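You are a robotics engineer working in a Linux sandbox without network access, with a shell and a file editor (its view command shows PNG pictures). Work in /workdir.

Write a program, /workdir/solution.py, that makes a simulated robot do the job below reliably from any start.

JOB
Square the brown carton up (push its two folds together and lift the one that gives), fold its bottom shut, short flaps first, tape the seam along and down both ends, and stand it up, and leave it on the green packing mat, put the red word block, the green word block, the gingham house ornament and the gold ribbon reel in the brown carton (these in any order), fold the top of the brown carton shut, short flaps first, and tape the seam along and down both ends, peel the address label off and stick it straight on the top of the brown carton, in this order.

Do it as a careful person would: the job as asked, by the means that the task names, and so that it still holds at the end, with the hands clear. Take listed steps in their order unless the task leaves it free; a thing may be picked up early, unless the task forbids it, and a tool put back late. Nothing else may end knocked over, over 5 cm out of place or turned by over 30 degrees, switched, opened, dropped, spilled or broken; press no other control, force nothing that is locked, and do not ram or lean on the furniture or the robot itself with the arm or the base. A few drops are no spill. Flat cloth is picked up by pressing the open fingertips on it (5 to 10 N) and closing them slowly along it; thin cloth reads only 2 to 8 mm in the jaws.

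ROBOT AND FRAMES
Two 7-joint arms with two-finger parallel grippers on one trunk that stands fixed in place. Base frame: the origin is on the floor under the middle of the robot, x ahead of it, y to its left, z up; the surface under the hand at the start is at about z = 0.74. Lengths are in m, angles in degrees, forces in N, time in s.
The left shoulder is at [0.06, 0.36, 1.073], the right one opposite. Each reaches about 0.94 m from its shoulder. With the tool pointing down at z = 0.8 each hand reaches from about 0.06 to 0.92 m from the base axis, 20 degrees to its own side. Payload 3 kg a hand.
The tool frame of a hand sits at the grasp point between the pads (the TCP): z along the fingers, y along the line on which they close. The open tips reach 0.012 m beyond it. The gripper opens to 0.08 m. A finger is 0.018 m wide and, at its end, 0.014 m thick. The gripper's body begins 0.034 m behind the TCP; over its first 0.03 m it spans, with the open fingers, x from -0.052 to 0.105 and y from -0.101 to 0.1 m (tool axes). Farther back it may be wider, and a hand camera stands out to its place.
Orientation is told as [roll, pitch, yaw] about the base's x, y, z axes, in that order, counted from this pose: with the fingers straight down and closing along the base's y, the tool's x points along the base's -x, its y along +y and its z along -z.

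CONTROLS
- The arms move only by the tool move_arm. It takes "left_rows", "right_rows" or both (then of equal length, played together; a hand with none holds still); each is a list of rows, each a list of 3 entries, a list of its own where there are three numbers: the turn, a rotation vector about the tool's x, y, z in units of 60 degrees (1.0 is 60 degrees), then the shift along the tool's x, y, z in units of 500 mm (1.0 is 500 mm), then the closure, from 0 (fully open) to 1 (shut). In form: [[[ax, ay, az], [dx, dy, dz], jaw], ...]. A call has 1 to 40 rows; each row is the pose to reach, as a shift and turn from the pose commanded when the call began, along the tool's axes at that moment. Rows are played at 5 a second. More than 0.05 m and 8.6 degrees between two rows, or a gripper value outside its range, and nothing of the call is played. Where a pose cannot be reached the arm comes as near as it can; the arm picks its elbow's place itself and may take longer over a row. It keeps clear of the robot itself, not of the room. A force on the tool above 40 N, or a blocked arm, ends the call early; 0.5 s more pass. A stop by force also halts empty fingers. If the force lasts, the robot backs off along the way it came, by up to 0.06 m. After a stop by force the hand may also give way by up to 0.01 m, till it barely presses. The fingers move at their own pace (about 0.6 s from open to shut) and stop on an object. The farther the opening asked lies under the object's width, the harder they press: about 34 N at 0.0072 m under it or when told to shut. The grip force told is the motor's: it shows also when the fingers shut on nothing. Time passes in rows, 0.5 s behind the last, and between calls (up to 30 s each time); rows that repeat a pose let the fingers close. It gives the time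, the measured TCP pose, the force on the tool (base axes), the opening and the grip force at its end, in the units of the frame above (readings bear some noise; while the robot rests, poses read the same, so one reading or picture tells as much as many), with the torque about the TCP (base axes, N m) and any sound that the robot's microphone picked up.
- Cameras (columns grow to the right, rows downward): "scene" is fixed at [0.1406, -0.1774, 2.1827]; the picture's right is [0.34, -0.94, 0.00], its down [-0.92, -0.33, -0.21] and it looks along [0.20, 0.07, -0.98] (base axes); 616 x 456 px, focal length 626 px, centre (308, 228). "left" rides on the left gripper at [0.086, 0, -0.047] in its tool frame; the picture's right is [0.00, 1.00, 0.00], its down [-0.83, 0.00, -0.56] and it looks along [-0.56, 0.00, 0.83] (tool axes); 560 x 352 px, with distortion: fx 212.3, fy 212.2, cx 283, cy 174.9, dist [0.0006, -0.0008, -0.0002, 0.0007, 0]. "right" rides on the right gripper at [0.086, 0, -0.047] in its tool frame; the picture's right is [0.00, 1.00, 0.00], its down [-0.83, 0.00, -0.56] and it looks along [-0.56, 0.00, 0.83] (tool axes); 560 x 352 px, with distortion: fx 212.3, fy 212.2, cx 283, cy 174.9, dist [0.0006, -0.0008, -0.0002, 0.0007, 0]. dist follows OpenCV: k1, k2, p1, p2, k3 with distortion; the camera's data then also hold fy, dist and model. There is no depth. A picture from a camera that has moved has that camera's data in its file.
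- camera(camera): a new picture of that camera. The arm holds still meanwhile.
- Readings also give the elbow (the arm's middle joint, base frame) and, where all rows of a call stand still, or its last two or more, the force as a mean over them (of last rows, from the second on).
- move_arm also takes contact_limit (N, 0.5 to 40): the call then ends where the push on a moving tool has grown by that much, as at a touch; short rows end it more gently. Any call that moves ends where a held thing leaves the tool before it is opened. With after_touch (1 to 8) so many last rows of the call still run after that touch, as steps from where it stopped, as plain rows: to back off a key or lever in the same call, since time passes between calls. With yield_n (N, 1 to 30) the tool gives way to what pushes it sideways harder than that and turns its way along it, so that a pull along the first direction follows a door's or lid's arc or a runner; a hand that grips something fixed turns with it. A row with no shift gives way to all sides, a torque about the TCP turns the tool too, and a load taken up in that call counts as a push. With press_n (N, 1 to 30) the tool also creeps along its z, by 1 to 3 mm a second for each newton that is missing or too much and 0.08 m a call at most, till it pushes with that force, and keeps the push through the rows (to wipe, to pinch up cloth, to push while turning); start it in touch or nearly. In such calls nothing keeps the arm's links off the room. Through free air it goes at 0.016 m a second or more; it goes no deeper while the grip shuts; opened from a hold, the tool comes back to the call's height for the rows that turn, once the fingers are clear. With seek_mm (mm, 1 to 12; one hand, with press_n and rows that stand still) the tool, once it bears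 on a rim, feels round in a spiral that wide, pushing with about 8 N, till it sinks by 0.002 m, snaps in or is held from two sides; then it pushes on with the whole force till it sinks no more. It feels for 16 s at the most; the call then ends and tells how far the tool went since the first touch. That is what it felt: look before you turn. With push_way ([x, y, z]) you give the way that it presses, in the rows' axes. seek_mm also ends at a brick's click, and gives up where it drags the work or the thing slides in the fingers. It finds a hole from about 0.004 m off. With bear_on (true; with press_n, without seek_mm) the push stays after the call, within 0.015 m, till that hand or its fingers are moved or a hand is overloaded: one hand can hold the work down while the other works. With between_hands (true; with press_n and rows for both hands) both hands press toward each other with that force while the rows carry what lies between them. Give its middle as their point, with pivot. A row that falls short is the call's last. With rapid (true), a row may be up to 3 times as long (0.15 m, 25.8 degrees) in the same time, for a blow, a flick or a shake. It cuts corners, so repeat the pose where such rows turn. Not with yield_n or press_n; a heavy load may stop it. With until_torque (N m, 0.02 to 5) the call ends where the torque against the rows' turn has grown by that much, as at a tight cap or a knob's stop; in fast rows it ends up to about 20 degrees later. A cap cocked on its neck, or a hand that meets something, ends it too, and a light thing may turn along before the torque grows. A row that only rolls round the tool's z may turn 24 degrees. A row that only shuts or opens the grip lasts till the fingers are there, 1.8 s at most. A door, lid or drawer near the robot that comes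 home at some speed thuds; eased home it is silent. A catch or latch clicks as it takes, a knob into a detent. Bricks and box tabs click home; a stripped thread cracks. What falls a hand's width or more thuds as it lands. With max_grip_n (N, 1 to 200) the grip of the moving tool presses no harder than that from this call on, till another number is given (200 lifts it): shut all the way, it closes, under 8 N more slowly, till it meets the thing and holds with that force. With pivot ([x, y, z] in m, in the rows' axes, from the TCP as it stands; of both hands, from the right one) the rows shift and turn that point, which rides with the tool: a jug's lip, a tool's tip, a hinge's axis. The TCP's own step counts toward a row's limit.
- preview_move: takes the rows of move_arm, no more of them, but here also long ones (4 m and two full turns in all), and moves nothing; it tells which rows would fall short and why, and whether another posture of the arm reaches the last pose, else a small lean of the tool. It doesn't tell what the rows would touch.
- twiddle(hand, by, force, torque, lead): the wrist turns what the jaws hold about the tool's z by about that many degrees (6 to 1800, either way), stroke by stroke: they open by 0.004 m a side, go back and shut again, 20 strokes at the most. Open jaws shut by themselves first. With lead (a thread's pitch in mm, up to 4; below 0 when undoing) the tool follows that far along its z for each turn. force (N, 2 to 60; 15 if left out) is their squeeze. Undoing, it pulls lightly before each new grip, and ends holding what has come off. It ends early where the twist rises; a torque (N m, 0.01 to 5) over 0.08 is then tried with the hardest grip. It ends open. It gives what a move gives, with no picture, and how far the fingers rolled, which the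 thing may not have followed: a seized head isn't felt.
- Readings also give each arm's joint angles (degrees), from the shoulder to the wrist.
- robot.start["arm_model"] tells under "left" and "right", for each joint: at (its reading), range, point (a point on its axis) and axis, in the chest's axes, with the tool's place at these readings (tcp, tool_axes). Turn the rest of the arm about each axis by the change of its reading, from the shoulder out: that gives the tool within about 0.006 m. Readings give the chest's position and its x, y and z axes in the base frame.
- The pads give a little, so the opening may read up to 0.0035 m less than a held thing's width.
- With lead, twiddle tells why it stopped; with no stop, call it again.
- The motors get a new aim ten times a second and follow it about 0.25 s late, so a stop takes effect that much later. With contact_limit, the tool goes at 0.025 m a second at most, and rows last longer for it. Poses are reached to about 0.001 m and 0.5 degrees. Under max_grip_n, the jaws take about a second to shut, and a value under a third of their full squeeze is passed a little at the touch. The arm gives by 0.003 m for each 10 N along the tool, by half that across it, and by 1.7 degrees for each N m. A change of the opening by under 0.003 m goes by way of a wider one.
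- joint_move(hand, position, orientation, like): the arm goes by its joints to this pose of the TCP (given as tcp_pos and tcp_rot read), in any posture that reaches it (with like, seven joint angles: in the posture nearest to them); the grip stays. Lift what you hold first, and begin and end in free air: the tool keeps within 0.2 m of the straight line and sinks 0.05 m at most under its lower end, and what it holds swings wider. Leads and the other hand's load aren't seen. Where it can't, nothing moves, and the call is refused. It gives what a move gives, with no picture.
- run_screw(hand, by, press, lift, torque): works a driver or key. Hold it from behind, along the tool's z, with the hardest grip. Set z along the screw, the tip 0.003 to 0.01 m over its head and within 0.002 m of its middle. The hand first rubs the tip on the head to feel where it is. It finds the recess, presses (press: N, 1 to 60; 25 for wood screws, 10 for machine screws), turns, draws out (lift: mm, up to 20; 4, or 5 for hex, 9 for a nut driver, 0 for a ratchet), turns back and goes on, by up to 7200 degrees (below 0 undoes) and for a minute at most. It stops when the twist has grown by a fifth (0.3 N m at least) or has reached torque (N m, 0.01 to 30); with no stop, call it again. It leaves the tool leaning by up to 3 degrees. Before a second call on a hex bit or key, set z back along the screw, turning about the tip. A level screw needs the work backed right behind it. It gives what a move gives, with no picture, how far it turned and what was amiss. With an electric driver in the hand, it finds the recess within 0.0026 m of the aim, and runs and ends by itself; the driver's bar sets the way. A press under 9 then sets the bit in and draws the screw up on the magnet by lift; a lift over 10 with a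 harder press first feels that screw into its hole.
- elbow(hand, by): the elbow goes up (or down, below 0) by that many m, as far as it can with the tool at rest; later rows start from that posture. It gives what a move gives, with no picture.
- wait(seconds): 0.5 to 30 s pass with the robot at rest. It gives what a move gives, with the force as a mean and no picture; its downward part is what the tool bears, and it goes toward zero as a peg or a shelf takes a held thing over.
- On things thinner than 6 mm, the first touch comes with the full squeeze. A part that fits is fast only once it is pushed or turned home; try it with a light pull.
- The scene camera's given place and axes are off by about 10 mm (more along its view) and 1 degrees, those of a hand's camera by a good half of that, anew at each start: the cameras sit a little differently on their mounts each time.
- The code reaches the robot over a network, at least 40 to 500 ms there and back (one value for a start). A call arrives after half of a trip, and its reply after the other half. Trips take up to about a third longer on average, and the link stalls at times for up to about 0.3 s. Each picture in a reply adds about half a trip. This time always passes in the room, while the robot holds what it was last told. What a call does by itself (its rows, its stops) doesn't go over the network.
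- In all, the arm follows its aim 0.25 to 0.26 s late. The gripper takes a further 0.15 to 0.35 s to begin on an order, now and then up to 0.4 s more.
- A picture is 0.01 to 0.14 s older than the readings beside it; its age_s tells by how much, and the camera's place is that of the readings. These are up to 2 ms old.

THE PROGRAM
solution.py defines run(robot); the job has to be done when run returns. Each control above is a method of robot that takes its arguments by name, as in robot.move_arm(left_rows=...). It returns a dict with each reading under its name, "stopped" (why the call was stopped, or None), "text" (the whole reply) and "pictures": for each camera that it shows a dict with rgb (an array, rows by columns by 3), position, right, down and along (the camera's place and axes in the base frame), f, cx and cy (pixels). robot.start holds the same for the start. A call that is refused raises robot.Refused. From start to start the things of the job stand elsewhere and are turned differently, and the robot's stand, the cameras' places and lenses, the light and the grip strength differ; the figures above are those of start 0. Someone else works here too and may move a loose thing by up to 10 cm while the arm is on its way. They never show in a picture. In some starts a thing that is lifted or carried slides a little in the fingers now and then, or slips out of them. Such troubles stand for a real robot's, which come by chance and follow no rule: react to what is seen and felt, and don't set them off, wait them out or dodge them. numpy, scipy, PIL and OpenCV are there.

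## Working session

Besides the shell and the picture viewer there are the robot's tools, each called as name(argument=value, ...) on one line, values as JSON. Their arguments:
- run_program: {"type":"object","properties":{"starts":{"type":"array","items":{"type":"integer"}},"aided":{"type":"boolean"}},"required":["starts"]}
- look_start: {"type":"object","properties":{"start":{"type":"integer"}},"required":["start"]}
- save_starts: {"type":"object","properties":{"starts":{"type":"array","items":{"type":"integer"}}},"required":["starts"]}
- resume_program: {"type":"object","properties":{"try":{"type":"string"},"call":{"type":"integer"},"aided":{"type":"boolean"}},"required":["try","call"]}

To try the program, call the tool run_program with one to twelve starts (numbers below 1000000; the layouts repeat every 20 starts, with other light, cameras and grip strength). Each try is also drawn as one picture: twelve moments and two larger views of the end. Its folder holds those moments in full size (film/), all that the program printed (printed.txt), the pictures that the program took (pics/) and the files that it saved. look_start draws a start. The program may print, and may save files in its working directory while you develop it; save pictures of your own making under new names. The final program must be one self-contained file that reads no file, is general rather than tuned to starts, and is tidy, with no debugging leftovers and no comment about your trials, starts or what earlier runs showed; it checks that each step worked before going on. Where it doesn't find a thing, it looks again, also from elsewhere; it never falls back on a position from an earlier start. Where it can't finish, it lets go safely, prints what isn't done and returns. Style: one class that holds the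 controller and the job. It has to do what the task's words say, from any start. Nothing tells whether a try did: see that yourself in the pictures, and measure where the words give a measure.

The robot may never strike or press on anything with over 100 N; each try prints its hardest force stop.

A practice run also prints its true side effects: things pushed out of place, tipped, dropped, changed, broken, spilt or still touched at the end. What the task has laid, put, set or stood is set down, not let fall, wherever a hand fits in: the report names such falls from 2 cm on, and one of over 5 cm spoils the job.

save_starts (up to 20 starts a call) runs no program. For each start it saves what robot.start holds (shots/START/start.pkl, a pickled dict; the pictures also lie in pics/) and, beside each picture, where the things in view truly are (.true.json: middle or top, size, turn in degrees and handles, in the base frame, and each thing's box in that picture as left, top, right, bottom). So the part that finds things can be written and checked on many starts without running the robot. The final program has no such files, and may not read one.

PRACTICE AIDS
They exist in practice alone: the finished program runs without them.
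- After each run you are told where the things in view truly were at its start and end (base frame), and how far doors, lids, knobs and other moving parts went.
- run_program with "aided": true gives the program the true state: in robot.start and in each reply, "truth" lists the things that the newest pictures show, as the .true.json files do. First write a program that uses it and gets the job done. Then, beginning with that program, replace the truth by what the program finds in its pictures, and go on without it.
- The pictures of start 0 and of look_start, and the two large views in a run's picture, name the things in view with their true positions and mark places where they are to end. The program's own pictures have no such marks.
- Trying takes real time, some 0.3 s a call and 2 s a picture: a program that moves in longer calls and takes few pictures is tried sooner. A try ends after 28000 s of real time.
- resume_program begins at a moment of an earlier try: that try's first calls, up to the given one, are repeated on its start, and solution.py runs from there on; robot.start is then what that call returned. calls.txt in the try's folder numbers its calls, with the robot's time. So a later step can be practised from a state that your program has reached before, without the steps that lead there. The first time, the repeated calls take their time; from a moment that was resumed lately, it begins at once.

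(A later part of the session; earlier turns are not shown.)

```bash
cd /workdir && cat src/p3*.py src/p4*.py
```

```text
    # -------------------------------------------------------------- squaring

    @staticmethod
    def fold_pose(hand, u, angle, radius=0.148):
        """A hand's pose, from the flat carton's middle, with the end walls raised by `angle`.

        The left fingers are the stop at the left fold. They push the carton along as the
        right fold comes up, and take their fold up a little to make room for the camera.
        """
        slide = np.interp(angle, [8, 78], [0, 0.09])
        if hand == 'left':
            R = leaning(u, np.interp(angle, [46, 86], [0, 38]))
            lift = np.interp(angle, [40, 86], [0, 0.036])
            tip = u * (slide - FLAT_L / 2 + lift / 12) + Z * (TABLE + 0.003 + lift)
            return tip - tip_edge(R, u), R, 0.65
        R = leaning(-u, 10, camera=1)
        hinge = u * (slide + FLAT_L / 2 - SLOT) + Z * (TABLE + 0.003)
        return hinge + radius * (u * cos(angle) + Z * sin(angle)) - tip_edge(R, -u), R, 0.65

    def flat_room(self, middles, yaw, far):
        """How near the flat carton comes to things, to the line x = far or to the table's edge."""
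        steps = np.linspace(-0.5, 0.5, 25)
        rim = np.array([(a * FLAT_L, b * FLAT_W, TABLE) for k in steps
                        for a, b in ((k, -0.5), (k, 0.5), (-0.5, k), (0.5, k))])
        points = middles[..., None, :] + rim @ turn(Z, yaw).T
        return np.minimum.reduce([clearance(points, self.things), far - points[..., 0].max(axis=-1),
                                  middles[..., 0] - self.mat[0] + 0.1])

    def plan_drag(self, middle, yaw):
        """Waypoints (middle, yaw) to the place with most room for squaring."""
        far = max(self.mat[0] + 0.25, middle[0] + (FLAT_L * abs(cos(yaw)) + FLAT_W * abs(sin(yaw))) / 2 + 0.006)
        spots = self.mat + np.array([(x, y, 0) for x in np.arange(-0.06, 0.11, 0.01)
                                     for y in np.arange(-0.12, 0.09, 0.01)])
        goals = []
        for goal_yaw in range(-120, -69, 5):
            room = np.minimum(self.flat_room(spots, goal_yaw, far) + 0.01,
                              self.squaring_room(spots, heading(goal_yaw)))
            cost = (0.0001 * abs(goal_yaw + 90) + 0.03 * np.linalg.norm(spots - self.mat + 0.03 * Y, axis=1)
                    + 0.1 * np.maximum(0.47 - spots[:, 0], 0) - np.minimum(room, 0.022))
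            twist = np.degrees(np.arctan2(spots[:, 1] + 0.34, spots[:, 0] - 0.06)) - goal_yaw
            reach = np.linalg.norm(spots + 0.233 * heading(goal_yaw) - (0.06, -0.36, 0), axis=1)
            cost += 0.003 * np.maximum(twist - 136, 0) + 0.5 * np.maximum(0.315 - reach, 0)
            goals += [(cost[k], spots[k], yaw + wrap(goal_yaw - yaw)) for k in np.argsort(cost)[:100]]
        need = min(self.flat_room(middle, yaw, far) - 0.002, 0.01)
        detours = np.array(sorted(((x, y, 0) for x in np.arange(-0.1, 0.101, 0.02)
                                   for y in np.arange(-0.1, 0.101, 0.02)), key=np.linalg.norm))
        for _, goal, goal_yaw in sorted(goals, key=lambda g: g[0]):
            def way(k, detour):
                return middle + (goal - middle) * k + detour * sin(180 * k), yaw + (goal_yaw - yaw) * k
            free = detours
            for k in np.linspace(1, 0, 13):
                if len(free):
                    free = free[self.flat_room(*way(k, free), far) >= need]
            if len(free):
                return [way(k, free[0]) for k in np.linspace(0, 1, 13)]
        raise Trouble('there is no room to square the carton')

    def squaring_room(self, middles, u):
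        points = []
        for hand in HANDS:
            p, R, jaw = self.fold_pose(hand, u, 2)
            points.append(hand_points(p + u * SIDE[hand] * 0.012, R, jaw))
            points += [hand_points(*self.fold_pose(hand, u, angle)) for angle in (25, 50, 70, 86)]
        return clearance(middles[..., None, :] + np.vstack(points), self.things)

    def drag_flat(self, way):
        """Slides the flat carton along the waypoints under the open fingertips of both hands."""
        mean = (way[0][1] + way[-1][1]) / 2

        def place(hand, middle, yaw, z):
            wrist = yaw - mean + wrap(mean + 90 - 60 * SIDE[hand], 180) + 60 * SIDE[hand]
            return level(middle + SIDE[hand] * 0.115 * heading(yaw + stagger), z), turn(Z, wrist) @ DOWN, 0.0

        costs = {}
        for stagger in (-45, -30, -15, 0, 15, 30, 45):
            poses = [place(hand, *step, TABLE + 0.02) for hand in HANDS for step in way]
            near = min(np.linalg.norm(p[:2] - (0.06, -0.36)) for p, _, _ in poses)
            room = clearance(np.vstack([hand_points(*pose) for pose in poses]), self.things)
            askew = max(abs(wrap(yaw + stagger + 90)) for _, yaw in way)
            costs[stagger] = 0.0002 * askew + 0.5 * max(0.34 - near, 0) - min(room, 0.012)
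        stagger = min(costs, key=costs.get)
        self.hover(place, (*way[0], TABLE + 0.032))
        depth = {}
        for hand in HANDS:
            if not self.move_one(hand, place(hand, *way[0], TABLE + 0.015), contact_limit=3)['stopped']:
                raise Trouble('the flat carton is not under the hand')
            depth[hand] = self.pose(hand)[0][2] - 0.0015
        self.move_both(lambda hand, middle, yaw: place(hand, middle, yaw, depth[hand]), way, speed=0.06, spin=15)
        self.rise(*HANDS)

    def square_up(self):
        self.centre = None
        middle, yaw = self.find_flat()
        for _ in range(5):
            way = self.plan_drag(middle, yaw)
            goal, goal_yaw = way[-1]
            room = self.squaring_room(goal, heading(goal_yaw))
            if room < 0.01 and not self.gun_home:
                self.take_gun()
                self.return_gun(aside=True)
            elif (np.linalg.norm(goal - middle) < 0.035 and abs(wrap(goal_yaw - yaw)) < 12
                  and self.squaring_room(middle, heading(yaw)) > min(room - 0.004, 0.012)):
                break
            else:
                self.drag_flat(way)
            middle, yaw = self.find_flat()
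        self.raise_walls(middle, heading(yaw))
        self.find_carton()

    def raise_walls(self, middle, u):
        """Pushes the folds together, lifts the right one and bends the creases past square."""
        def place(hand, angle, radius=SLOT, out=0.0, up=0.0):
            p, R, jaw = self.fold_pose(hand, u, angle, radius)
            return middle + p + u * SIDE[hand] * out + Z * up, R, jaw

        self.hover(place, (2, SLOT, 0.012, 0.03))
        self.lower(place, [(2, SLOT, 0.012)])
        self.move_both(place, [(2,)], speed=0.03, still=3)
        radius, angle = SLOT, 2.0
        for _ in range(14):
            push = self.force('right') @ u
            if push > 13.5:
                break
            radius -= np.clip((15 - push) * 0.0005, 0.0005, 0.003)
            self.move(right=place('right', angle, radius), speed=0.03, still=3)
        else:
            raise Trouble('the folds of the flat carton were not felt')

        hands = HANDS
        while angle < 150:
            push = self.force('right') @ (u * cos(angle) + Z * sin(angle))
            if angle > 120 and self.force('right') @ (u * sin(angle) - Z * cos(angle)) > 6:
                break
            radius += np.clip((push - np.interp(angle, [10, 30, 65, 80, 92, 125], [16, 12, 12, 17, 15, 4])) * 0.0003,
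                              -0.002, 0.002)
            if not 0.125 < radius < 0.165:
                raise Trouble('the fold slipped off the fingertips')
            angle += 2 if angle < 14 or angle > 126 else 4
            self.move(**{hand: place(hand, angle, radius) for hand in hands}, speed=0.04, still=3)
            if angle >= 86 and len(hands) == 2:
                hands = ('right',)
                self.move(left=self.shifted('left', -0.012 * u), speed=0.02)
                p, R = self.aim['left']
                self.move(left=[(p + 0.06 * Z - 0.03 * u, R), (p + 0.2 * Z - 0.18 * u, leaning(u, 10))], speed=0.15)
                self.move(right=self.aim['right'], still=3)
        self.move(right=[place('right', a, radius + out) for a, out in
                         ((angle - 8, 0.001), (115, 0.002), (100, 0.005), (90, 0.012), (85, 0.06))], speed=0.06)
        self.u = u
        self.centre = level(middle + u * (0.09 - FLAT_L / 2 + HALF_L), LYING)
        self.rise(*HANDS)

    # ------------------------------------------------- carrying and folding

    @staticmethod
    def squeeze_pose(hand, u, hold, rolled=0.0, out=0.0):
        """A hand's pose on its end wall, from the carton's centre, after a roll about its length."""
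        across, up, pitch, tilts = hold
        inward = -SIDE[hand] * u
        T = turn(-u, rolled)
        R = T @ turn(-u, pitch) @ leaning(inward, tilts[hand == 'right'])
        tip = T @ (np.cross(Z, u) * across + Z * up) - inward * (HALF_L + out)
        return tip - R @ vec(-0.009, 0, 0.012), R, 0.72 if pitch else 0.5

    def carry(self, goal, goal_yaw, hold=PLAIN_HOLD, roll=0):
        """Squeezes the end walls between the hands, rolls the carton about its length and sets it down."""
        start, yaw = self.centre, bearing(self.u)

        def place(hand, k, z, out, upright=False):
            u = heading(yaw + wrap(goal_yaw - yaw) * k)
            p, R, jaw = self.squeeze_pose(hand, u, hold, roll * k, out)
            if upright:
                R = turn(u, hold[2] + roll * k) @ R
            return level(start + (goal - start) * k, z) + p, R, jaw

        self.hover(place, (0, start[2] + 0.11, 0.025, roll > 0), ROLL_POSTURES.get(roll))
        self.lower(place, [(0, start[2] + 0.06, 0.025), (0, start[2], 0.016)])
        self.move_both(place, [(0, start[2], -0.003)], speed=0.03, still=3)
        if min(self.force(hand) @ self.u * SIDE[hand] for hand in HANDS) < 1.5:
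            raise Trouble('the carton is not between the hands')
        high = TABLE + 0.16 if roll else start[2] + 0.012
        self.move_both(place, [(0, high, -0.003)], speed=0.1)
        self.move_both(place, [(k, high, -0.003) for k in np.linspace(0, 1, 13)[1:]], speed=0.1, spin=25)
        self.move_both(place, [(1, goal[2] + 0.008, -0.003)], speed=0.08)
        self.move_both(place, [(1, goal[2] - 0.001, -0.003)], speed=0.02, still=2)
        self.move_both(place, [(1, goal[2], 0.016)], speed=0.04)
        self.move_both(place, [(1, goal[2] + 0.06, 0.025), (1, goal[2] + 0.12, 0.025, True)], speed=0.15)
        self.centre, self.u = goal, heading(goal_yaw)
        if roll < 0:
            self.depth, self.flaps = SHUT_END, dict.fromkeys(self.flaps, 0)
        self.rise(*HANDS)
        self.find_carton()

    def spot(self, wish, yaw, holds=(), margin=(0.025, 0.055)):
        """The place nearest to `wish` where the carton and the hands that hold it are clear of things.

        `holds` lists (height of the centre, hold, rolled) for the hands' poses.
        """
        half = vec(HALF_L + margin[0], HALF_W + margin[1], 0)
        points = [np.array([(a, b, 0) for k in np.linspace(-1, 1, 21) for a, b in
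                            ((k, -1), (k, 1), (-1, k), (1, k))]) * half @ turn(Z, yaw).T + Z * (TABLE + 0.02)]
        points += [Z * z + hand_points(*self.squeeze_pose(hand, heading(yaw), hold, rolled, 0.016))
                   for z, hold, rolled in holds for hand in HANDS]
        shifts = np.array([(a, b, 0) for a in np.arange(-0.04, 0.051, 0.005) for b in np.arange(-0.13, 0.08, 0.005)])
        room = clearance(level(wish) + shifts[:, None] + np.vstack(points), self.things)
        cost = np.linalg.norm(shifts * (1.5, 1, 0), axis=1) - 10 * np.minimum(room, 0.012)
        return wish + shifts[cost.argmin()]

    def roll_over(self, hold, roll, goal):
        """Rolls the carton a quarter turn, and sets it down near `goal`."""
        start = self.spot(vec(0.49, -0.14, self.centre[2]), -90, [(self.centre[2], hold, 0)])
        if np.linalg.norm(start - self.centre) > 0.012 or abs(wrap(bearing(self.u) + 90)) > 6:
            self.carry(start, -90, (0, 0.045 if self.centre[2] == LYING else 0.033, 0, (10, 6)))
        self.carry(self.spot(goal, -90, [(goal[2], hold, roll)]), -90, hold, roll)

    def hinge(self, long, inward):
        """The middle of the upper hinge of the long or short flap that folds `inward`."""
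        if long:
            return self.centre + Z * LONG_HINGE - inward * (HALF_W - BOARD / 2)
        return self.centre + Z * SHORT_HINGE - inward * (HALF_L - BOARD / 2)

    def angles(self, long):
        return [self.flaps[long, hand] for hand in HANDS]

    def see_flaps(self, long, expected):
        """The angles at which two flaps have come to rest."""
        self.flaps.update({(long, hand): expected for hand in HANDS})
        self.find_carton(*((48, 0) if long else (0, 48)))
        return self.angles(long)

    def spread(self, long):
        """Bends two flaps outward, each with the inner one of two open fingers."""
        def place(hand, angle, gap=0.0, up=0.0):
            inward = -SIDE[hand] * (np.cross(Z, self.u) if long else self.u)
            R = leaning(-SIDE[hand] * self.u, 12) if long else axes(-Z, -np.cross(Z, self.u))
            R = turn(np.cross(inward, Z), 14) @ R
            along, back = Z * cos(angle) + inward * sin(angle), Z * sin(angle) - inward * cos(angle)
            corner = self.hinge(long, inward) + along * 0.055 - back * (BOARD / 2 + gap)
            finger = R[:, 1] * np.sign(R[:, 1] @ inward) * 0.04
            return corner - tip_edge(R, back) - finger + Z * up, R, 0.0

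        first = max(self.angles(long))
        if first < -33:
            return
        self.hover(place, (first, 0.016, 0.05))
        self.lower(place, [(first, 0.016)])
        self.move_both(place, [(a,) for a in np.linspace(first, -88, 12)[1:]], speed=0.06)
        self.call('wait', seconds=3)
        self.move_both(place, [(-65,), (-45,), (-25, 0, 0.01), (-20, 0, 0.05)], speed=0.12)
        self.rise(*HANDS)
        if max(self.see_flaps(long, -46)) > -33:
            raise Trouble('the flaps do not stay open')

    def flap_pose(self, hand, long, angle, gap=0.0, up=0.0):
        """A hand's pose with its open fingertips on the outside of its flap, folded in by `angle`."""
        inward = -SIDE[hand] * (np.cross(Z, self.u) if long else self.u)
        tilt = np.interp(angle, [0, 60], [20, 35]) if long else np.interp(angle, [60, 120], [8, 0])
        reach = (np.interp(angle, [48, 65], [0.056, 0.04]) if long
                 else np.interp(angle, [0, 70, 110, 160], [0.055, 0.052, 0.038, 0.034]))
        R, slope = leaning(inward, tilt), max(angle, -tilt)
        normal = inward * cos(slope) - Z * sin(slope)
        point = (self.hinge(long, inward) + FLAP * (Z * cos(angle) + inward * sin(angle))
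                 - (FLAP - reach) * (Z * cos(slope) + inward * sin(slope)))
        return point - normal * (BOARD / 2 + gap) - tip_edge(R, normal) + Z * up, R, 0.3

    def fold(self, long):
        """Folds two flaps in, each hand from its own side, and holds them till their creases have set."""
        def place(hand, *step):
            return self.flap_pose(hand, long, *step)

        first, last = min(self.angles(long)), 90 if long else 162
        self.hover(place, (first, 0.02, 0.05))
        self.lower(place, [(first, 0.02)])
        self.move_both(place, [(a,) for a in np.linspace(first, last, int(last - first) // 9 + 2)], speed=0.05)
        self.call('wait', seconds=5)
        back = [(70,), (50,), (35, 0.005), (30, 0.02, 0.03)] if long else [(140,), (120,), (100,), (90, 0, 0.01)]
        self.move_both(place, back, speed=0.1)
        self.rise(*HANDS)
        if min(self.see_flaps(long, 46 if long else 90)) < (35 if long else 82):
            raise Trouble('the flaps spring back too far')

    def fold_shut(self):
        """Folds the short flaps, turns the carton to where it can be taped, and folds the long ones."""
        def turn_to(yaw):
            holds = [(UPRIGHT, PLAIN_HOLD, 0)] if self.centre[2] == UPRIGHT else []
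            self.carry(self.spot(vec(0.54, -0.13, self.centre[2]), yaw, holds, (0.03, 0.02)), yaw)

        if bearing(self.u) < -125:
            turn_to(-90)
        self.spread(LONG)
        self.fold(SHORT)
        turn_to(-145)
        self.fold(LONG)
```

```bash
cd /workdir && cat src/p6*.py src/p7*.py src/p8*.py src/p9*.py
```

```text
    # --------------------------------------------------------------- packing

    @staticmethod
    def item_pose(name, middle, T, gap, pitch=None):
        """The left hand's pose on a thing whose axes T run across it, along it and up."""
        length, width, height = ITEMS[name]
        grasp = vec(0, 0.007 * (length > 0.08), height / 2 - 0.001)
        R = T @ leaning(Y, SLOTS[name][-1] if pitch is None else pitch, camera=1)
        return middle + T @ grasp, R, max(1 - (width + 2 * gap) / 0.08, 0)

    @staticmethod
    def strain(p, R):
        """What it costs the left arm to reach a pose near its limits, counted as lost room."""
        wrist = level(p - 0.21 * R[:, 2] - vec(0.06, 0.36, 0))
        twist = abs(wrap(bearing(R[:, 0]) - bearing(wrist) + 225))
        return (0.00002 * twist + 0.002 * max(twist - 150, 0) + 0.2 * max(0.3 - np.linalg.norm(wrist), 0)
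                + 0.03 * max(R[:, 2] @ unit(wrist) - 0.3, 0))

    def item_grasp(self, name, things, loose=False):
        """The best pose for picking a thing up among the others, and the hand's room in it.

        A loose grasp may be askew, and serves only to move the thing to a better place.
        """
        place, yaw = things[name]
        middle = level(place, TABLE + ITEMS[name][2] / 2)
        skews = range(0, 180, 20) if 'reel' in name else [0, -30, 30] + [90] * ('house' in name) if loose else [0]
        ways = [(pitch, roll) for pitch in (0, 15, 30) for roll in (0, -8, 8)] if loose else [(None, 0)]
        options = []
        for skew, side, (pitch, roll) in itertools.product(skews, (-90, 90), ways):
            pose = self.item_pose(name, middle, turn(Z, yaw + side + skew) @ turn(Y, roll), 0.01 + 0.01 * loose, pitch)
            room = clearance(hand_points(*pose), {other: things[other] for other in things if other != name})
            cost = (self.strain(*pose[:2]) - min(room, 0.012) + 2 * max(0.006 - room, 0)
                    + loose * (0.003 * (skew != 0) + 0.0004 * abs(roll)))
            options.append((cost, pose, room))
        return min(options, key=lambda option: option[0])[1:]

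    def packing_spot(self):
        """The place on the mat where the open carton is least in the way of picking the things up."""
        def cost(centre):
            things = {**self.things, 'open carton': (level(centre), -90)}
            room = 0.0
            for name in SLOTS:
                room += min(self.item_grasp(name, things)[1], 0.015)
                del things[name]
            stretch = max(np.linalg.norm(level(centre) - vec(0.06, 0.36, 0)) - 0.75, 0)
            return 0.05 * np.linalg.norm(level(centre) - vec(0.52, -0.14, 0)) + 5 * stretch - room

        return min((level(self.mat + vec(x, y, 0), UPRIGHT) for x in np.arange(-0.07, 0.071, 0.02)
                    for y in np.arange(-0.08, 0.081, 0.02) if 0.46 < self.mat[0] + x < 0.53), key=cost)

    def check_hold(self, name):
        if self.read['left_grip_width'] < min(ITEMS[name][1], 0.036) - 0.006:
            self.carried = None
            raise Trouble('the %s is not in the hand' % name)

    def lift(self, name, pose):
        """Picks a thing up from the table with the left hand."""
        p, R, _ = pose
        self.swing('left', (level(p, self.free_height()), R))
        self.move(left=(p + 0.1 * Z, R, 0.0), speed=0.15)
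        p, R, jaw = self.follow(name, 'left', pose)
        self.move(left=(p + 0.04 * Z, R, jaw), speed=0.1)
        if self.move(left=(p, R), contact_limit=5)['stopped']:
            raise Trouble('something is in the way of the hand')
        self.grip('left', 1.0, max_grip_n=200)
        self.carried = p, R, jaw
        self.check_hold(name)
        self.move(left=self.shifted('left', 0.015 * Z), speed=0.04)
        self.move(left=(level(p, self.free_height()), R), speed=0.12)
        self.check_hold(name)

    def set_down(self, pose, like=None):
        """Lowers what the left hand holds and lets it go."""
        p, R, jaw = pose
        self.swing('left', (level(p, self.free_height()), R), like)
        self.move(left=(p + 0.045 * Z, R), speed=0.1)
        self.move(left=(p, R), contact_limit=5)
        if self.pose('left')[0][2] > p[2] + 0.006:
            raise Trouble('something is in the way of setting a thing down')
        slipped = self.read['left_grip_width'] < 0.01
        self.grip('left', jaw)
        self.carried = None
        self.move(left=self.shifted('left', 0.03 * Z), speed=0.04)
        self.rise('left')
        if slipped:
            raise Trouble('a thing has slipped out of the hand')

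    def make_room(self, name, things):
        """Moves a thing to a place where the hand can take it as the carton needs."""
        (p, R, jaw), _ = self.item_grasp(name, things, loose=True)
        place, yaw = things[name]
        others = {other: things[other] for other in things if other != name}
        options = []
        for x, y, angle in itertools.product(np.arange(-0.11, 0.1, 0.03), np.arange(0.22, 0.41, 0.03), range(-90, 91, 45)):
            goal, T = self.mat + vec(x, y, 0), turn(Z, angle)
            pose = goal + T @ (p - place) + 0.001 * Z, T @ R, jaw
            rooms = [clearance(hand_points(*pose), others), clearance(level(goal, TABLE)[None], others) - 0.05]
            regrasp, room = self.item_grasp(name, {**things, name: (goal, yaw + angle)})
            cost = self.strain(*pose[:2]) + self.strain(*regrasp[:2]) + 0.02 * np.linalg.norm(goal - place)
            options.append((cost - 2 * min(*rooms, 0.015) - min(room, 0.03), pose, (goal, yaw + angle)))
        _, pose, thing = min(options, key=lambda option: option[0])
        self.lift(name, (p, R, jaw))
        self.set_down(pose)
        self.things[name] = thing

    def pack(self, name):
        """Takes a thing from the table and sets it down at its place in the carton."""
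        self.park('right')
        for moves in range(3):
            self.find(name, self.things[name][0])
            things = {**self.things, 'open carton': (level(self.centre), bearing(self.u))}
            pose, room = self.item_grasp(name, things)
            if room > 0.006 or moves == 2:
                break
            self.make_room(name, things)
        self.lift(name, pose)
        facing, along, across, up, roll, yaw, _ = SLOTS[name]
        F = turn(Z, bearing(self.u) + facing)
        middle = level(self.centre, FLOOR) + F @ vec(along, across, up + ITEMS[name][2] / 2)
        self.set_down(self.item_pose(name, middle, F @ turn(Z, yaw) @ turn(Y, -roll), 0.007),
                      [45, 30, 15, 100, 0, 40, facing - 110])
        del self.things[name]
        self.find_carton()

    # ------------------------------------------------------------- labelling

    @staticmethod
    def pinch(ahead):
        """The left hand's axes for holding the label, with its far end lying `ahead`."""
        return axes(ahead * cos(55) - Z * sin(55), np.cross(ahead, Z))

    def peel_label(self):
        """Pinches the label's free end, one finger under it, and draws it off the feeder."""
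        self.park('right')
        self.find('label feeder', self.things['label feeder'][0])
        place, yaw = self.things['label feeder']
        ahead = heading(yaw)
        R = self.pinch(ahead)
        p = level(place - 0.027 * ahead, LABEL_HEIGHT + 0.003) - 0.012 * R[:, 2]
        self.swing('left', (p - 0.05 * ahead + 0.14 * Z, R),
                   [60, 38, -30, 120, 120, 16, -10] if yaw < -10 else [40, 35, -15, 110, -70, 28, -155])
        p, R = self.follow('label feeder', 'left', (p, R))
        self.move(left=(p - 0.05 * ahead, R, 0.6), speed=0.1)
        if self.move(left=(p, R), contact_limit=6)['stopped']:
            raise Trouble('something is in the way of the hand')
        self.move(left=(p + 0.005 * Z, R, 0.75), still=3)
        p = p + 0.011 * Z + 0.002 * ahead
        self.move(left=(p, R, 0.87), still=3)
        self.move(left=(p + 0.001 * Z, R, 1.0), still=4, max_grip_n=200)
        self.carried = p, R, 0.6
        self.move(left=self.shifted('left', -0.1 * R[:, 2]), speed=0.025)
        self.move(left=self.shifted('left', 0.1 * Z))

    def label_offset(self):
        """How the hand must shift and turn, in its own axes, to make up for how the label sits in it."""
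        p, R = self.aim['left']
        middle = p + 0.043 * R[:, 2]
        flat = vec(-0.043, 0, LABEL_HEIGHT), axes(X, -Y)
        for eye in (0.16 * self.u + 0.14 * Z, 0.13 * self.u + 0.17 * Z - 0.05 * X):
            view = reframed(self.look('right', middle + eye, middle), (p, R), flat)
            place, yaw, score = self.fit([view], self.label_model, np.zeros(3), 0, 0.02, 25, 0.05, 0.004)
            if score > 0.55:
                T = turn(Z, -yaw)
                return flat[1].T @ (T @ (flat[0] - place) - flat[0]), flat[1].T @ T @ flat[1]
        self.carried = None
        raise Trouble('the label is not in the hand')

    def lay_label(self):
        """Sets the label's far end on the top beside the seam, lays it down backward and lets go."""
        def place(angle, up=0.0):
            reach = np.interp(angle, [12, 55], [0.071, 0.076])
            tip = middle + 0.048 * self.u + reach * (Z * sin(angle) - self.u * cos(angle))
            return tip - 0.012 * R[:, 2] + R @ shift + Z * up, R @ twist

        middle = self.centre - 0.034 * np.cross(Z, self.u) + SHUT_END * Z
        R, shift, twist = self.pinch(self.u), np.zeros(3), np.eye(3)
        self.swing('left', place(55, 0.1), [53, 35, -12, 105, 86, 37, -27])
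        self.move(left=place(55, 0.03), speed=0.1)
        shift, twist = self.label_offset()
        self.park('right')
        self.move(left=[place(55, 0.015), place(55)], speed=0.03, still=2)
        self.move(left=[place(angle) for angle in np.linspace(55, 12, 7)], speed=0.02, still=2)
        self.grip('left', 0.8)
        self.carried = None
        self.move(left=self.shifted('left', -0.045 * self.u), speed=0.01)
        self.rise('left')

    def label_on_top(self):
        """The label's middle and yaw on the carton's top, or None."""
        top = self.centre + SHUT_END * Z
        for attempt in range(2):
            views = [reframed(view, (top, DOWN), (level(top, LABEL_HEIGHT), DOWN))
                     for view in self.look_at(top, attempt)]
            place, yaw, score = self.fit(views, self.label_model, level(top), bearing(self.u), 0.09, 45, 0.05)
            if score > 0.7:
                return level(place, top[2]), yaw
        return None

    def press_label(self):
        found = self.label_on_top()
        if not found:
            raise Trouble('the label is not on the carton')
        middle, yaw = found
        R = leaning(heading(yaw), 8)
        self.park('right')
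        spots = [middle + heading(yaw) * along - tip_edge(R, -Z) for along in np.linspace(0.036, -0.036, 6)]
        self.swing('left', (spots[0] + 0.1 * Z, R))
        for p in spots:
            self.move(left=(p + 0.01 * Z, R, 0.72), speed=0.1)
            self.move(left=(p - 0.008 * Z, R), contact_limit=6)
            self.move(left=(p + 0.01 * Z, R), speed=0.05)
        self.rise('left')
        if abs(wrap(yaw - bearing(self.u))) > 6:
            raise Trouble('the label is askew')

    def label(self):
        if not self.carried:
            self.peel_label()
        self.lay_label()

    # --------------------------------------------------------------- the job

    def turn_bottom_up(self):
        if self.centre[2] == LYING:
            self.roll_over(ROLL_HOLDS[0], 90, vec(0.49, -0.14, UPENDED))

    def stand_up(self):
        if self.centre[2] == UPENDED:
            self.roll_over(ROLL_HOLDS[1], -90, vec(0.49, -0.14, LYING))
        if self.centre[2] == LYING:
            self.roll_over(ROLL_HOLDS[2], -90, self.packing_spot())

    def open_top(self):
        self.spread(LONG)
        self.spread(SHORT)

    def put_on_mat(self):
        wish = vec(np.clip(self.mat[0], 0.5, 0.53), np.clip(-0.16, *(self.mat[1] + (-0.04, 0.04))), UPRIGHT)
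        self.carry(self.spot(wish, -90, [(UPRIGHT, PLAIN_HOLD, 0)], (0.02, 0.02)), -90)
        if (abs(self.centre - self.mat)[:2] + (HALF_W, HALF_L) > MAT[2]).any():
            raise Trouble('the carton is not on the mat')

    def retreat(self):
        """Takes the hands clear of what they touch."""
        if self.has_gun():
            p, R = self.aim['right']
            roller = p + R @ ROLLER_IN_HAND
            with contextlib.suppress(Trouble):
                self.move(right=(p + max(self.free_height() - 0.04 - roller[2], 0) * Z, R), speed=0.035)
        for hand in HANDS:
            with contextlib.suppress(Trouble):
                if self.jaw[hand] == 1 and not (self.has_gun() if hand == 'right' else self.carried):
                    self.grip(hand, 0.4)
            with contextlib.suppress(Trouble):
                self.move_one(hand, self.shifted(hand, 0.02 * Z - 0.01 * self.aim[hand][1][:, 2]), speed=0.04)
        with contextlib.suppress(Trouble):
            self.rise(*HANDS)

    def put_back(self):
        """Sets down what the hands hold, where it came from."""
        if self.has_gun():
            self.park('left')
            self.return_gun()
        if self.carried:
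            self.set_down(self.carried)

    def persist(self, step, *args):
        """Does a step; where it goes wrong, clears the hands, looks afresh and tries again."""
        for tries in range(1, 6):
            try:
                if tries > 1:
                    self.retreat()
                    if step != self.label:
                        self.put_back()
                    if self.centre is not None and step != self.square_up:
                        span = 96 if step in (self.fold_shut, self.tape, self.open_top) else 0
                        self.find_carton(span, span, self.look_at(self.centre + 0.05 * Z))
                return step(*args)
            except Trouble as trouble:
                if tries == 5:
                    raise
                print('Trying again, because %s.' % trouble)

    def steps(self):
        return [('find the things', self.survey),
                ('square the carton up', self.square_up),
                ('turn it bottom up', self.turn_bottom_up),
                ('fold its bottom shut', self.fold_shut),
                ('tape its bottom', self.tape),
                ('stand it up', self.stand_up),
                ('open its top', self.open_top),
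                *(('put the %s in' % name, self.pack, name) for name in SLOTS),
                ('fold its top shut', self.fold_shut),
                ('tape its top', self.tape),
                ('leave it on the mat', self.put_on_mat),
                ('stick the label on', self.label),
                ('press the label down', self.press_label)]

    def work(self):
        steps = self.steps()
        try:
            while steps:
                self.persist(*steps[0][1:])
                steps.pop(0)
            for hand in HANDS:
                self.park(hand)
            print('The job is done.')
        except (Trouble, self.robot.Refused) as trouble:
            print('Stopped, because %s. Not done: %s.' % (trouble, ', '.join(step[0] for step in steps)))
            try:
                self.retreat()
                self.put_back()
            except (Trouble, self.robot.Refused) as trouble:
                print('The hands are not clear, because %s.' % trouble)


def run(robot):
    Packer(robot).work()
```

```bash
cd /workdir && cat dev/d.py dev/y6.py dev/y8.py dev/b.sh dev/logs.sh dev/res.py; cat dev/s121.txt
```

```text
import json, os, sys, traceback, pickle
def fmt(x):
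    if isinstance(x,np.ndarray): return np.array2string(x,precision=3,suppress_small=True,separator=',').replace(' ','')
    return '%.3f'%x if isinstance(x,float) else str(x)
class Dev(Packer):
    weak=None
    def twist(s):
        t=s.now.get('red tape gun')
        if not t: return 'x'
        p,R=s.pose('right'); G=R@leaning(X,GUN_TILT-s.gun_sag).T; h=G.T@(vec(*t['handles'][0])-p); c=G.T@(vec(*t['centre'])-p); d=c-h
        return 'tw%.0f sag%.0f sl%.0f'%(np.degrees(np.arctan2(d[1],d[0]))-10.5,np.degrees(np.arctan2(d[2],d[0])),-1000*(h[0]+GUN_GRIP))
    def __init__(s,robot):
        s.f=open('log.txt','a'); s.n=0; s.T={}; s.now={}; s.tf=open('truth.jsonl','a'); s.npic=0; s.quiet=None
        s.note(robot.start)
        if 'left_tcp_pos' not in robot.start:
            r=robot.wait(seconds=0.5); s.n+=1; s.note(r); robot.start=r
        super().__init__(robot)
        r=s.read
        s.jaw={h:(0.0 if r[h+'_grip_width']>0.078 else 1.0 if r[h+'_grip_force']>1 else float(np.clip(1-r[h+'_grip_width']/0.08,0,1))) for h in HANDS}
    def log(s,*a): s.f.write('#%d '%s.n+' '.join(fmt(x) for x in a)+'\n'); s.f.flush()
    def note(s,r):
        tr=r.get('truth')
        if tr is not None:
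            if isinstance(tr,dict): tr=tr.get('things',tr)
            s.now={t['name']:t for t in tr}; s.T.update(s.now)
            s.tf.write(json.dumps({'n':s.n,'t':r.get('t'),'truth':tr})+'\n'); s.tf.flush()
    def call(s,control,**a):
        s.n+=1
        if a.get('max_grip_n')==200 and s.weak: a['max_grip_n']=s.weak
        try: r=super().call(control,**a)
        except s.robot.Refused as e: s.n-=1; s.log('  refusal',str(e)[:220]); raise
        s.note(r)
        keys=('t:','left_','right_','chest','left joints','right joints','stops so far')
        ex=[l for l in r['text'].split('\n') if l and not l.startswith(keys)] if control!='camera' else []
        if s.quiet is not None and control=='move_arm':
            s.quiet.append('%.0f'%(np.linalg.norm(s.force('right')-s.gun_weight))+('/%d'%(r['right_grip_width']*1000) if r['right_grip_width']>0.023 else '')+'r'*('heard: rip' in r['text'])+'S'*('snap' in r['text'])); ex=[l for l in ex if 'heard' not in l]
        if ex and not (r['stopped'] and 'contact_limit' in a and 'heard' not in r['text']): s.log(' !','|'.join(ex)[:200])
        if control=='camera':
            for c,P in r['pictures'].items():
                if c==a['camera']:
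                    name='p%03d_%s'%(s.n,c); cv2.imwrite(name+'.png',P['rgb'][:,:,::-1])
                    d={k:(v.tolist() if isinstance(v,np.ndarray) else v) for k,v in P.items() if k!='rgb'}
                    if c!='scene': p,R=s.pose(c); d.update(jaw=s.jaw[c],tcp=p.tolist(),R=R.tolist(),mount=s.mount[c].tolist(),width=s.read[c+'_grip_width'])
                    d['truth']=s.T; json.dump(d,open(name+'.json','w'))
        return r
    def q(s,h): return np.round(s.read[h+'_joint angles']).astype(int)
    def hinges(s): return ' '.join('%s=%d'%(''.join(w[0] for w in k.split()[2:]),t['now']) for k,t in sorted(s.now.items()) if 'now' in t and (t['now'] or 'wall' in k))
    def st(s,tag=''):
        s.call('wait',seconds=0.5); s.log(tag,'t=%d'%s.read['t'],'L',s.force('left').round(1),'R',s.force('right').round(1),s.hinges())
    def pic(s,c): return s.call('camera',camera=c)['pictures'][c]
    def dump(s,key='carton'):
        for k,t in sorted(s.now.items()):
            if key in k and 'leaflet' not in k: s.log('  ',k.replace('brown carton ',''),*[vec(*t[q]) if isinstance(t[q],list) else t[q] for q in ('centre','pivot','top','now','yaw','tilt') if q in t])
    def true_things(s):
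        T=s.T
        for k in ITEMS:
            if k in T: s.things[k]=(level(T[k]['centre']),T[k]['yaw']+90*('house' in k))
        if 'address label' in T and (T['address label']['tilt']<9 and T['address label']['centre'][2]<0.82): s.things['label feeder']=(level(T['address label']['centre']),T['address label']['yaw']+90)
        for k in T:
            if k.endswith('tape gun'): s.things['tape gun']=(level(T[k]['handles'][0]),T[k]['yaw'])
        if 'green packing mat' in T: s.mat=level(T['green packing mat']['top'])
def guarded(robot,fn,cls=None):
    d=(cls or Dev)(robot)
    try: fn(d)
    except Exception as e:
        d.log('EXC',repr(e)[:300],[ (f.name,f.lineno) for f in traceback.extract_tb(e.__traceback__)][-5:],d.q('left'),d.q('right'))
    d.log('END t=%d'%d.read['t'])
class Aided(Dev):
    """vision in control; errors against the truth are logged; assist replaces bad results"""
    assist=False
    def tflat(d):
        t=d.T['brown carton inside']; u=heading(t['yaw']); v=np.cross(Z,u)
        return level(t['top'])+0.044*v+u*(FLAT_L/2-0.11),t['yaw']
    def tthing(d,k):
        old,m=d.things,d.mat; d.things={}; d.true_things(); r=d.things.get(k); d.things,d.mat=old,m; return r
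    def tcarton(d):
        N={k.replace('brown carton ',''):t for k,t in d.now.items() if k.startswith('brown carton ') and 'flap' in k}
        yaw=bearing(d.u); z=d.centre[2]
        ax=[vec(*t['axis']) for k,t in N.items() if k.split()[0] in('front','back')]
        if not ax: return None
        u=unit(level(sum(a*np.sign(a@heading(yaw)) for a in ax))); w=np.cross(Z,u); cs=[]
        for k,t in N.items():
            p=level(t['pivot']); s=k.split()[0]
            if s in('left','right'): c=p+u*0.1115*(1 if s=='left' else -1)
            elif z==LYING: c=p
            else: c=p-w*0.0765*(1 if (s=='back')==(z==UPENDED) else -1)
            if z==LYING: c=c+w*(0.051 if s in('front','back') else 0.047)*(1 if 'bottom' in k else -1)
            cs.append(c)
        end='bottom' if z==UPENDED else 'top'; f={}
        for key,s in zip(d.flaps,(('front','back') if z==UPENDED else ('back','front'))+('left','right')):
            t=d.T.get('brown carton %s %s flap'%(s,end)); f[key]=t['now'] if t else d.flaps[key]
        return level(np.mean(cs,0),z),u,f
    def persist(d,step,*a):
        d.log('==',step.__name__,*a,'t=%d'%d.read['t']); 
        def wrapped(*a):
            try: return step(*a)
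            except Trouble as e:
                d.log('TROUBLE',str(e)[:150],[(f.name,f.lineno) for f in traceback.extract_tb(e.__traceback__)][1:-1][-3:],d.q('left'),d.q('right'),d.hinges()); raise
        class W:
            def __call__(s,*a): return wrapped(*a)
            def __eq__(s,o): return step==o
            def __ne__(s,o): return step!=o
        super().persist(W(),*a); d.save(step.__name__)
    def save(d,tag):
        pickle.dump({k:getattr(d,k) for k in STATE},open('state_%03d_%s.pkl'%(d.n,tag),'wb'))
    def fit(d,*a,**k):
        d.last=super().fit(*a,**k); return d.last
    def calibrate(d,*a):
        r=super().calibrate(*a); t=d.T.get('green packing mat'); d.cal=('cal %.2f'%(r*1000),t and ((d.mat-level(t['top']))*1000)[:2].round(1),d.mat); return r
    def survey(d):
        try: super().survey()
        finally: d.log(*getattr(d,'cal',()))
    def match(d,name,views,near,reach):
        ok=super().match(name,views,near,reach); p,y,s=d.last; t=d.tthing(name)
        e=t and vec(*((p-t[0])*1000)[:2],0 if 'reel' in name else wrap(y-t[1],180))
        if not ok or not t or len(views)==1 or abs(e).max()>5: d.log(' ',name.split()[-1 if 'word' not in name else 0],ok,'%.2f'%s,p[:2],'%d'%y,'err',e.round(0) if t else None)
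        return ok
    def find_flat(d):
        m,y=super().find_flat(); t=d.tflat() if d.T else (m,y); d.log('  flat %.2f'%d.last[2],m[:2],'%d'%y,'err',((m-t[0])*1000)[:2].round(1),'%.1f'%wrap(y-t[1])); return m,y
    def fit_carton(d,*a):
        r=super().fit_carton(*a); d.sc.append('%.2f'%r[0]); return r
    def joint_move(d,h,pose,like=None):
        ok=super().joint_move(h,pose,like)
        if not ok: d.log('  REFUSED',h,d.q(h),pose[0],like,d.q('right'))
        return ok
    def shows_tape(d,v):
        ok=super().shows_tape(v); d.log('  taped',ok); return ok
    def find_carton(d,*a):
        d.sc=[]; views=None; c0,u0,f0=d.centre,d.u,dict(d.flaps); n0=d.n; err=None
        try: views=super().find_carton(*a)
        except Trouble as e: err=e
        t=d.tcarton() if d.now else None
        pickle.dump(dict(centre=c0,u=u0,flaps=f0,depth=d.depth,spans=a[:2],true=t,n=(n0,d.n),jaw=dict(d.jaw)),open('look_%03d.pkl'%n0,'wb'))
        o=['  carton',*d.sc,d.centre[:2],'%d'%bearing(d.u),'moved',((d.centre-c0)*1000)[:2].round(0),[int(v) for v in d.flaps.values()]]
        if t:
            e=(d.centre-t[0])*1000; o+=['err',e[:2].round(1),'%.1f'%wrap(bearing(d.u)-bearing(t[1])),[int(v) for v in t[2].values()],'w%d'%d.T.get('brown carton back wall',{'now':0})['now']]
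            if d.assist: d.centre,d.u,d.flaps=t; err=None
        d.log(*o)
        if err: raise err
        return views
    def run_roller(d,pose,normal,*a):
        n=d.n; d.quiet=[]; o=None
        try: o=super().run_roller(pose,normal,*a)
        finally: q=d.quiet; d.quiet=None; d.log('  roller',' '.join(q),'off%.1f'%(1000*(o or 0)),d.twist(),d.roller())
        return o
    def roller(d):
        t=d.now.get('red tape gun')
        if not t: return None
        h=vec(*t['handles'][0]); c=vec(*t['centre'])-h; w=np.cross(Z,d.u); a=np.radians(-10.5+3.2); side=unit(w-unit(c)*(w@unit(c)))
        gx=turn(side,-10.5)@unit(c); r=h+gx*ROLLER[0]+np.cross(side,gx)*ROLLER[1]-d.centre-Z*SHUT_END
        return (vec(r@d.u,r@w,r[2])*1000).round(0)
    def rel(d,name,hand):
        t=d.now.get(name)
        if not t: return None
        p,R=d.pose(hand); return (R.T@(vec(*t['centre'])-p)*1000).round(0),t.get('tilt')
    def check_hold(d,name):
        d.log('  hold',d.read['left_grip_width'],*(d.rel(name,'left') or ())); d.held=name; super().check_hold(name)
    def set_down(d,*a):
        try: super().set_down(*a)
        finally:
            t=d.T.get(d.held)
            if t: c=vec(*t['centre'])-level(d.centre,FLOOR); d.log('  set',(vec(c@d.u,c@np.cross(Z,d.u),c[2])*1000).round(0),t['yaw'],t['tilt'])
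    def label_offset(d):
        try: r=super().label_offset(); d.log('  offset',(r[0]*1000).round(1),Rotation.from_matrix(r[1]).as_rotvec(degrees=True).round(1)); return r
        finally: d.log('  in hand %.2f'%d.last[2],d.rel('address label','left'))
    def label_on_top(d):
        r=super().label_on_top(); t=d.T.get('address label'); d.log('  label %.2f'%d.last[2],r and (r[0]-d.centre,'%.1f'%wrap(r[1]-bearing(d.u))),t and (vec(*t['centre'])-d.centre,t['yaw'],t['tilt'],t['foot_top_z'])); return r
STATE=('mount','things','mat','centre','u','flaps','depth','gun_home')
def resume(d,state,first):
    for k,v in state.items(): setattr(d,k,v)
    steps=d.steps(); k=[i for i,s in enumerate(steps) if first in s[0]][0]; d.steps=lambda: steps[k:]
def job(d): d.work()
def run(robot): guarded(robot,job,Aided)
def job(d):
    resume(d,{'mount':{'left':vec(*[0.003381, -0.004009, -0.007184, -0.003722, -0.009966, -0.009198]),'right':vec(*[-0.003683, -0.004683, -0.002555, -0.007304, 0.012431, 0.006209])},'things':{'tape gun':(vec(*[0.395948, -0.555736, 0.0]),-6.366197723675839,),'label feeder':(vec(*[0.632615, 0.123597, 0.0]),17.57070571734525,),'red word block':(vec(*[0.337282, 0.087597, 0.0]),-95.4929658551372,),'green word block':(vec(*[0.339282, 0.20093, 0.0]),88.80845824527756,),'gingham house ornament':(vec(*[0.511948, 0.034264, 0.0]),82.12395063541794,),'gold ribbon reel':(vec(*[0.437948, 0.17493, 0.0]),0.0,)},'mat':vec(*[0.465282, -0.185736, 0.0]),'centre':vec(*[0.540444, -0.129556, 0.866]),'u':vec(*[-0.805192, -0.593014, 0.0]),'flaps':{(True, 'left'):49.0,(True, 'right'):50.5,(False, 'left'):91.5,(False, 'right'):90.0},'depth':0.125,'gun_home':(vec(*[0.395948, -0.48507, 0.0]),-6.366197723675839,)},'tape its bottom')
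    d.weak=11
    d.jaw['right']=0.3; d.move(right=d.shifted('right',0.2*Z),speed=0.1); d.move(right=(*d.aim['right'],0.)); d.find_carton()
    d.tape(); d.st(); d.dump('gun'); d.carry(d.centre,-100); d.look('left',d.centre+vec(0,0.3,0.2),d.centre); d.look('right',d.centre+vec(0,-0.3,0.2),d.centre)
def run(robot): guarded(robot,job,Aided)
#!/bin/bash
# b.sh exp.py : src + dev/d.py + exp -> solution.py
cd /workdir; cat src/p[0-8]*.py dev/d.py "$@" > solution.py; python3 -m py_compile solution.py
#!/bin/bash
# logs.sh [pattern] : logs of the last batch
n=$(ls /workdir/runs | sort | tail -1 | cut -c1-3)
for d in /workdir/runs/${n}_*; do echo "### $(basename $d)"; egrep "${1:-.}" $d/log.txt | cut -c1-${2:-200}; done
# res.py state.pkl first_step [extra] -> dev/yr.py
import pickle,numpy as np,sys
s=pickle.load(open(sys.argv[1],'rb'))
def r(v):
    if isinstance(v,np.ndarray): return 'vec(*%r)'%v.round(6).tolist()
    if isinstance(v,dict): return '{'+','.join('%r:%s'%(k,r(x)) for k,x in v.items())+'}'
    if isinstance(v,tuple): return '('+','.join(r(x) for x in v)+',)'
    return repr(float(v)) if isinstance(v,(np.floating,np.integer)) else repr(v)
open('/workdir/dev/yr.py','w').write('def job(d):\n    resume(d,%s,%r)\n    %s\n    d.work(); d.st(); d.dump("label")\ndef run(robot): guarded(robot,job,Aided)\n'%(r(s),sys.argv[2],sys.argv[3] if len(sys.argv)>3 else ''))
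    resume(d,{'mount':{'left':vec(*[0.003381, -0.004009, -0.007184, -0.003722, -0.009966, -0.009198]),'right':vec(*[-0.003683, -0.004683, -0.002555, -0.007304, 0.012431, 0.006209])},'things':{'tape gun':(vec(*[0.395948, -0.555736, 0.0]),-6.366197723675839,),'label feeder':(vec(*[0.632615, 0.123597, 0.0]),17.57070571734525,),'red word block':(vec(*[0.337282, 0.087597, 0.0]),-95.4929658551372,),'green word block':(vec(*[0.339282, 0.20093, 0.0]),88.80845824527756,),'gingham house ornament':(vec(*[0.511948, 0.034264, 0.0]),82.12395063541794,),'gold ribbon reel':(vec(*[0.437948, 0.17493, 0.0]),0.0,)},'mat':vec(*[0.465282, -0.185736, 0.0]),'centre':vec(*[0.540444, -0.129556, 0.866]),'u':vec(*[-0.805192, -0.593014, 0.0]),'flaps':{(True, 'left'):49.0,(True, 'right'):50.5,(False, 'left'):91.5,(False, 'right'):90.0},'depth':0.125,'gun_home':(vec(*[0.395948, -0.48507, 0.0]),-6.366197723675839,)},'tape its bottom')
```

```bash
cd /workdir && tail -32 runs/071_start138/log.txt | cut -c1-260; sed -n 440,470p runs/071_start138/calls.txt | cut -c1-200; ls runs/071_start138 | tail -30 | tr '\n' ' '; cat dev/m9.py
```

```text
#409   hold 0.040 [-14.,-0.,10.] 0
#411   hold 0.040 [-14.,0.,10.] 0
#417   set [32.,-2.,18.] -175.000 9
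#421   carton 0.94 0.94 [0.526,-0.203] -85 moved [1.,0.] [-46, -46, -47, -47] err [1.8,0.3] 0.4 [-45, -46, -47, -47] w90
#421 == pack green word block t=841
#424   green True 1.51 [0.358,0.19] 52 err [2.,1.,1.]
#427   green True 1.48 [0.36,0.191] 52 err [4.,2.,1.]
#430   hold 0.039 [-16.,-0.,11.] 0
#432   hold 0.039 [-16.,-0.,11.] 0
#438   set [-21.,-1.,17.] -162.000 6
#442   carton 0.93 0.93 [0.527,-0.206] -85 moved [1.,-3.] [-46, -46, -47, -47] err [2.2,-0.1] 0.1 [-45, -46, -47, -47] w90
#442 == pack gingham house ornament t=878
#445   ornament True 1.92 [0.455,0.058] 95 err [2.,-1.,-1.]
#448   ornament True 1.91 [0.455,0.058] 95 err [2.,-1.,-1.]
#450 TROUBLE something is in the way of the hand [('pack', 1259), ('make_room', 1246)] [10,31,24,133,-119,26,-30] [-22,-20,-3,139,-1,62,-24] bbf=90 btf=-45 bw=90 fbf=90 lbf=89 ltf=-47 lw=89
#461   carton 1.03 1.03 [0.526,-0.205] -85 moved [-1.,0.] [-46, -46, -47, -47] err [1.5,0.4] 0.1 [-45, -46, -47, -47] w90
#464   ornament True 1.93 [0.455,0.059] 96 err [2.,0.,0.]
#467   ornament True 1.90 [0.455,0.058] 95 err [2.,-1.,-1.]
#469 TROUBLE something is in the way of the hand [('pack', 1259), ('make_room', 1246)] [10,31,24,133,-119,25,-30] [-24,-20,-1,139,0,62,-25] bbf=90 btf=-45 bw=90 fbf=90 lbf=89 ltf=-47 lw=89
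#480   carton 1.04 1.04 [0.526,-0.205] -85 moved [0.,0.] [-46, -46, -47, -47] err [1.5,0.4] -0.1 [-45, -46, -47, -47] w90
#483   ornament True 1.91 [0.455,0.058] 96 err [2.,-1.,0.]
#486   ornament True 1.91 [0.455,0.058] 95 err [2.,-1.,-1.]
#488 TROUBLE something is in the way of the hand [('pack', 1259), ('make_room', 1246)] [10,31,24,134,-119,25,-29] [-25,-20,0,139,0,62,-25] bbf=90 btf=-45 bw=90 fbf=90 lbf=89 ltf=-47 lw=89
#499   carton 1.04 1.04 [0.526,-0.205] -85 moved [0.,0.] [-46, -46, -47, -47] err [1.5,0.4] 0.1 [-45, -46, -47, -47] w90
#502   ornament True 1.91 [0.455,0.058] 96 err [2.,-1.,0.]
#505   ornament True 1.89 [0.455,0.058] 95 err [2.,-1.,-1.]
#507 TROUBLE something is in the way of the hand [('pack', 1259), ('make_room', 1246)] [9,31,24,133,-119,25,-29] [-25,-20,-1,139,0,62,-25] bbf=90 btf=-45 bw=90 fbf=90 lbf=89 ltf=-47 lw=89
#518   carton 1.05 1.05 [0.526,-0.206] -85 moved [0.,-0.] [-46, -46, -47, -47] err [1.5,-0.] 0.1 [-45, -46, -47, -47] w90
#521   ornament True 1.93 [0.455,0.059] 95 err [2.,0.,-1.]
#524   ornament True 1.90 [0.455,0.058] 94 err [2.,-1.,-1.]
#526 TROUBLE something is in the way of the hand [('pack', 1259), ('make_room', 1246)] [9,31,24,133,-120,25,-30] [-25,-20,0,139,0,62,-25] bbf=90 btf=-45 bw=90 fbf=90 lbf=89 ltf=-47 lw=89
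#529 END t=1029
440 876.2 s camera
441 878.0 s joint_move
442 878.0 s camera
443 881.8 s joint_move
444 883.2 s joint_move
445 883.2 s camera
446 888.1 s joint_move
447 889.5 s move_arm
448 889.5 s camera
449 891.4 s move_arm
450 893.8 s move_arm
451 895.1 s move_arm
452 896.5 s move_arm
453 898.4 s move_arm
454 901.6 s joint_move
455 901.7 s camera
456 903.3 s joint_move
457 903.3 s camera
458 904.9 s joint_move
459 904.9 s camera
460 906.7 s joint_move
461 906.7 s camera
462 913.3 s joint_move
463 914.6 s joint_move
464 914.7 s camera
465 919.5 s joint_move
466 921.0 s move_arm
467 921.1 s camera
468 922.9 s move_arm
469 925.3 s move_arm
470 926.7 s move_arm
p499_right.png p502_left.json p502_left.png p505_left.json p505_left.png p512_left.json p512_left.png p514_right.json p514_right.png p516_left.json p516_left.png p518_right.json p518_right.png p521_left.json p521_left.png p524_left.json p524_left.png pics printed.txt solution.py state_015_survey.pkl state_122_square_up.pkl state_154_turn_bottom_up.pkl state_206_fold_shut.pkl state_312_tape.pkl state_376_stand_up.pkl state_400_open_top.pkl state_421_pack.pkl state_442_pack.pkl truth.jsonl import sys; sys.argv=sys.argv[:1]+sys.argv[1:]
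src=open('m4.py').read().split('def one(l)')[0]; exec(src)
class N(M):
    def lift(s,name,pose):
        super().lift(name,pose); print(name,fmt(pose[0]),'camera',int(bearing(pose[1][:,0])),'z',fmt(pose[1][:,2]),s.qs['left'].round(),'strain %.4f'%s.strain(*pose[:2]),fmt(s.centre))
    def swing(s,h,pose,like=None):
        super().swing(h,pose,like)
        if h=='left' and s.skip: print('   swing',s.qs[h].round())
N(int(sys.argv[1])).work()
```

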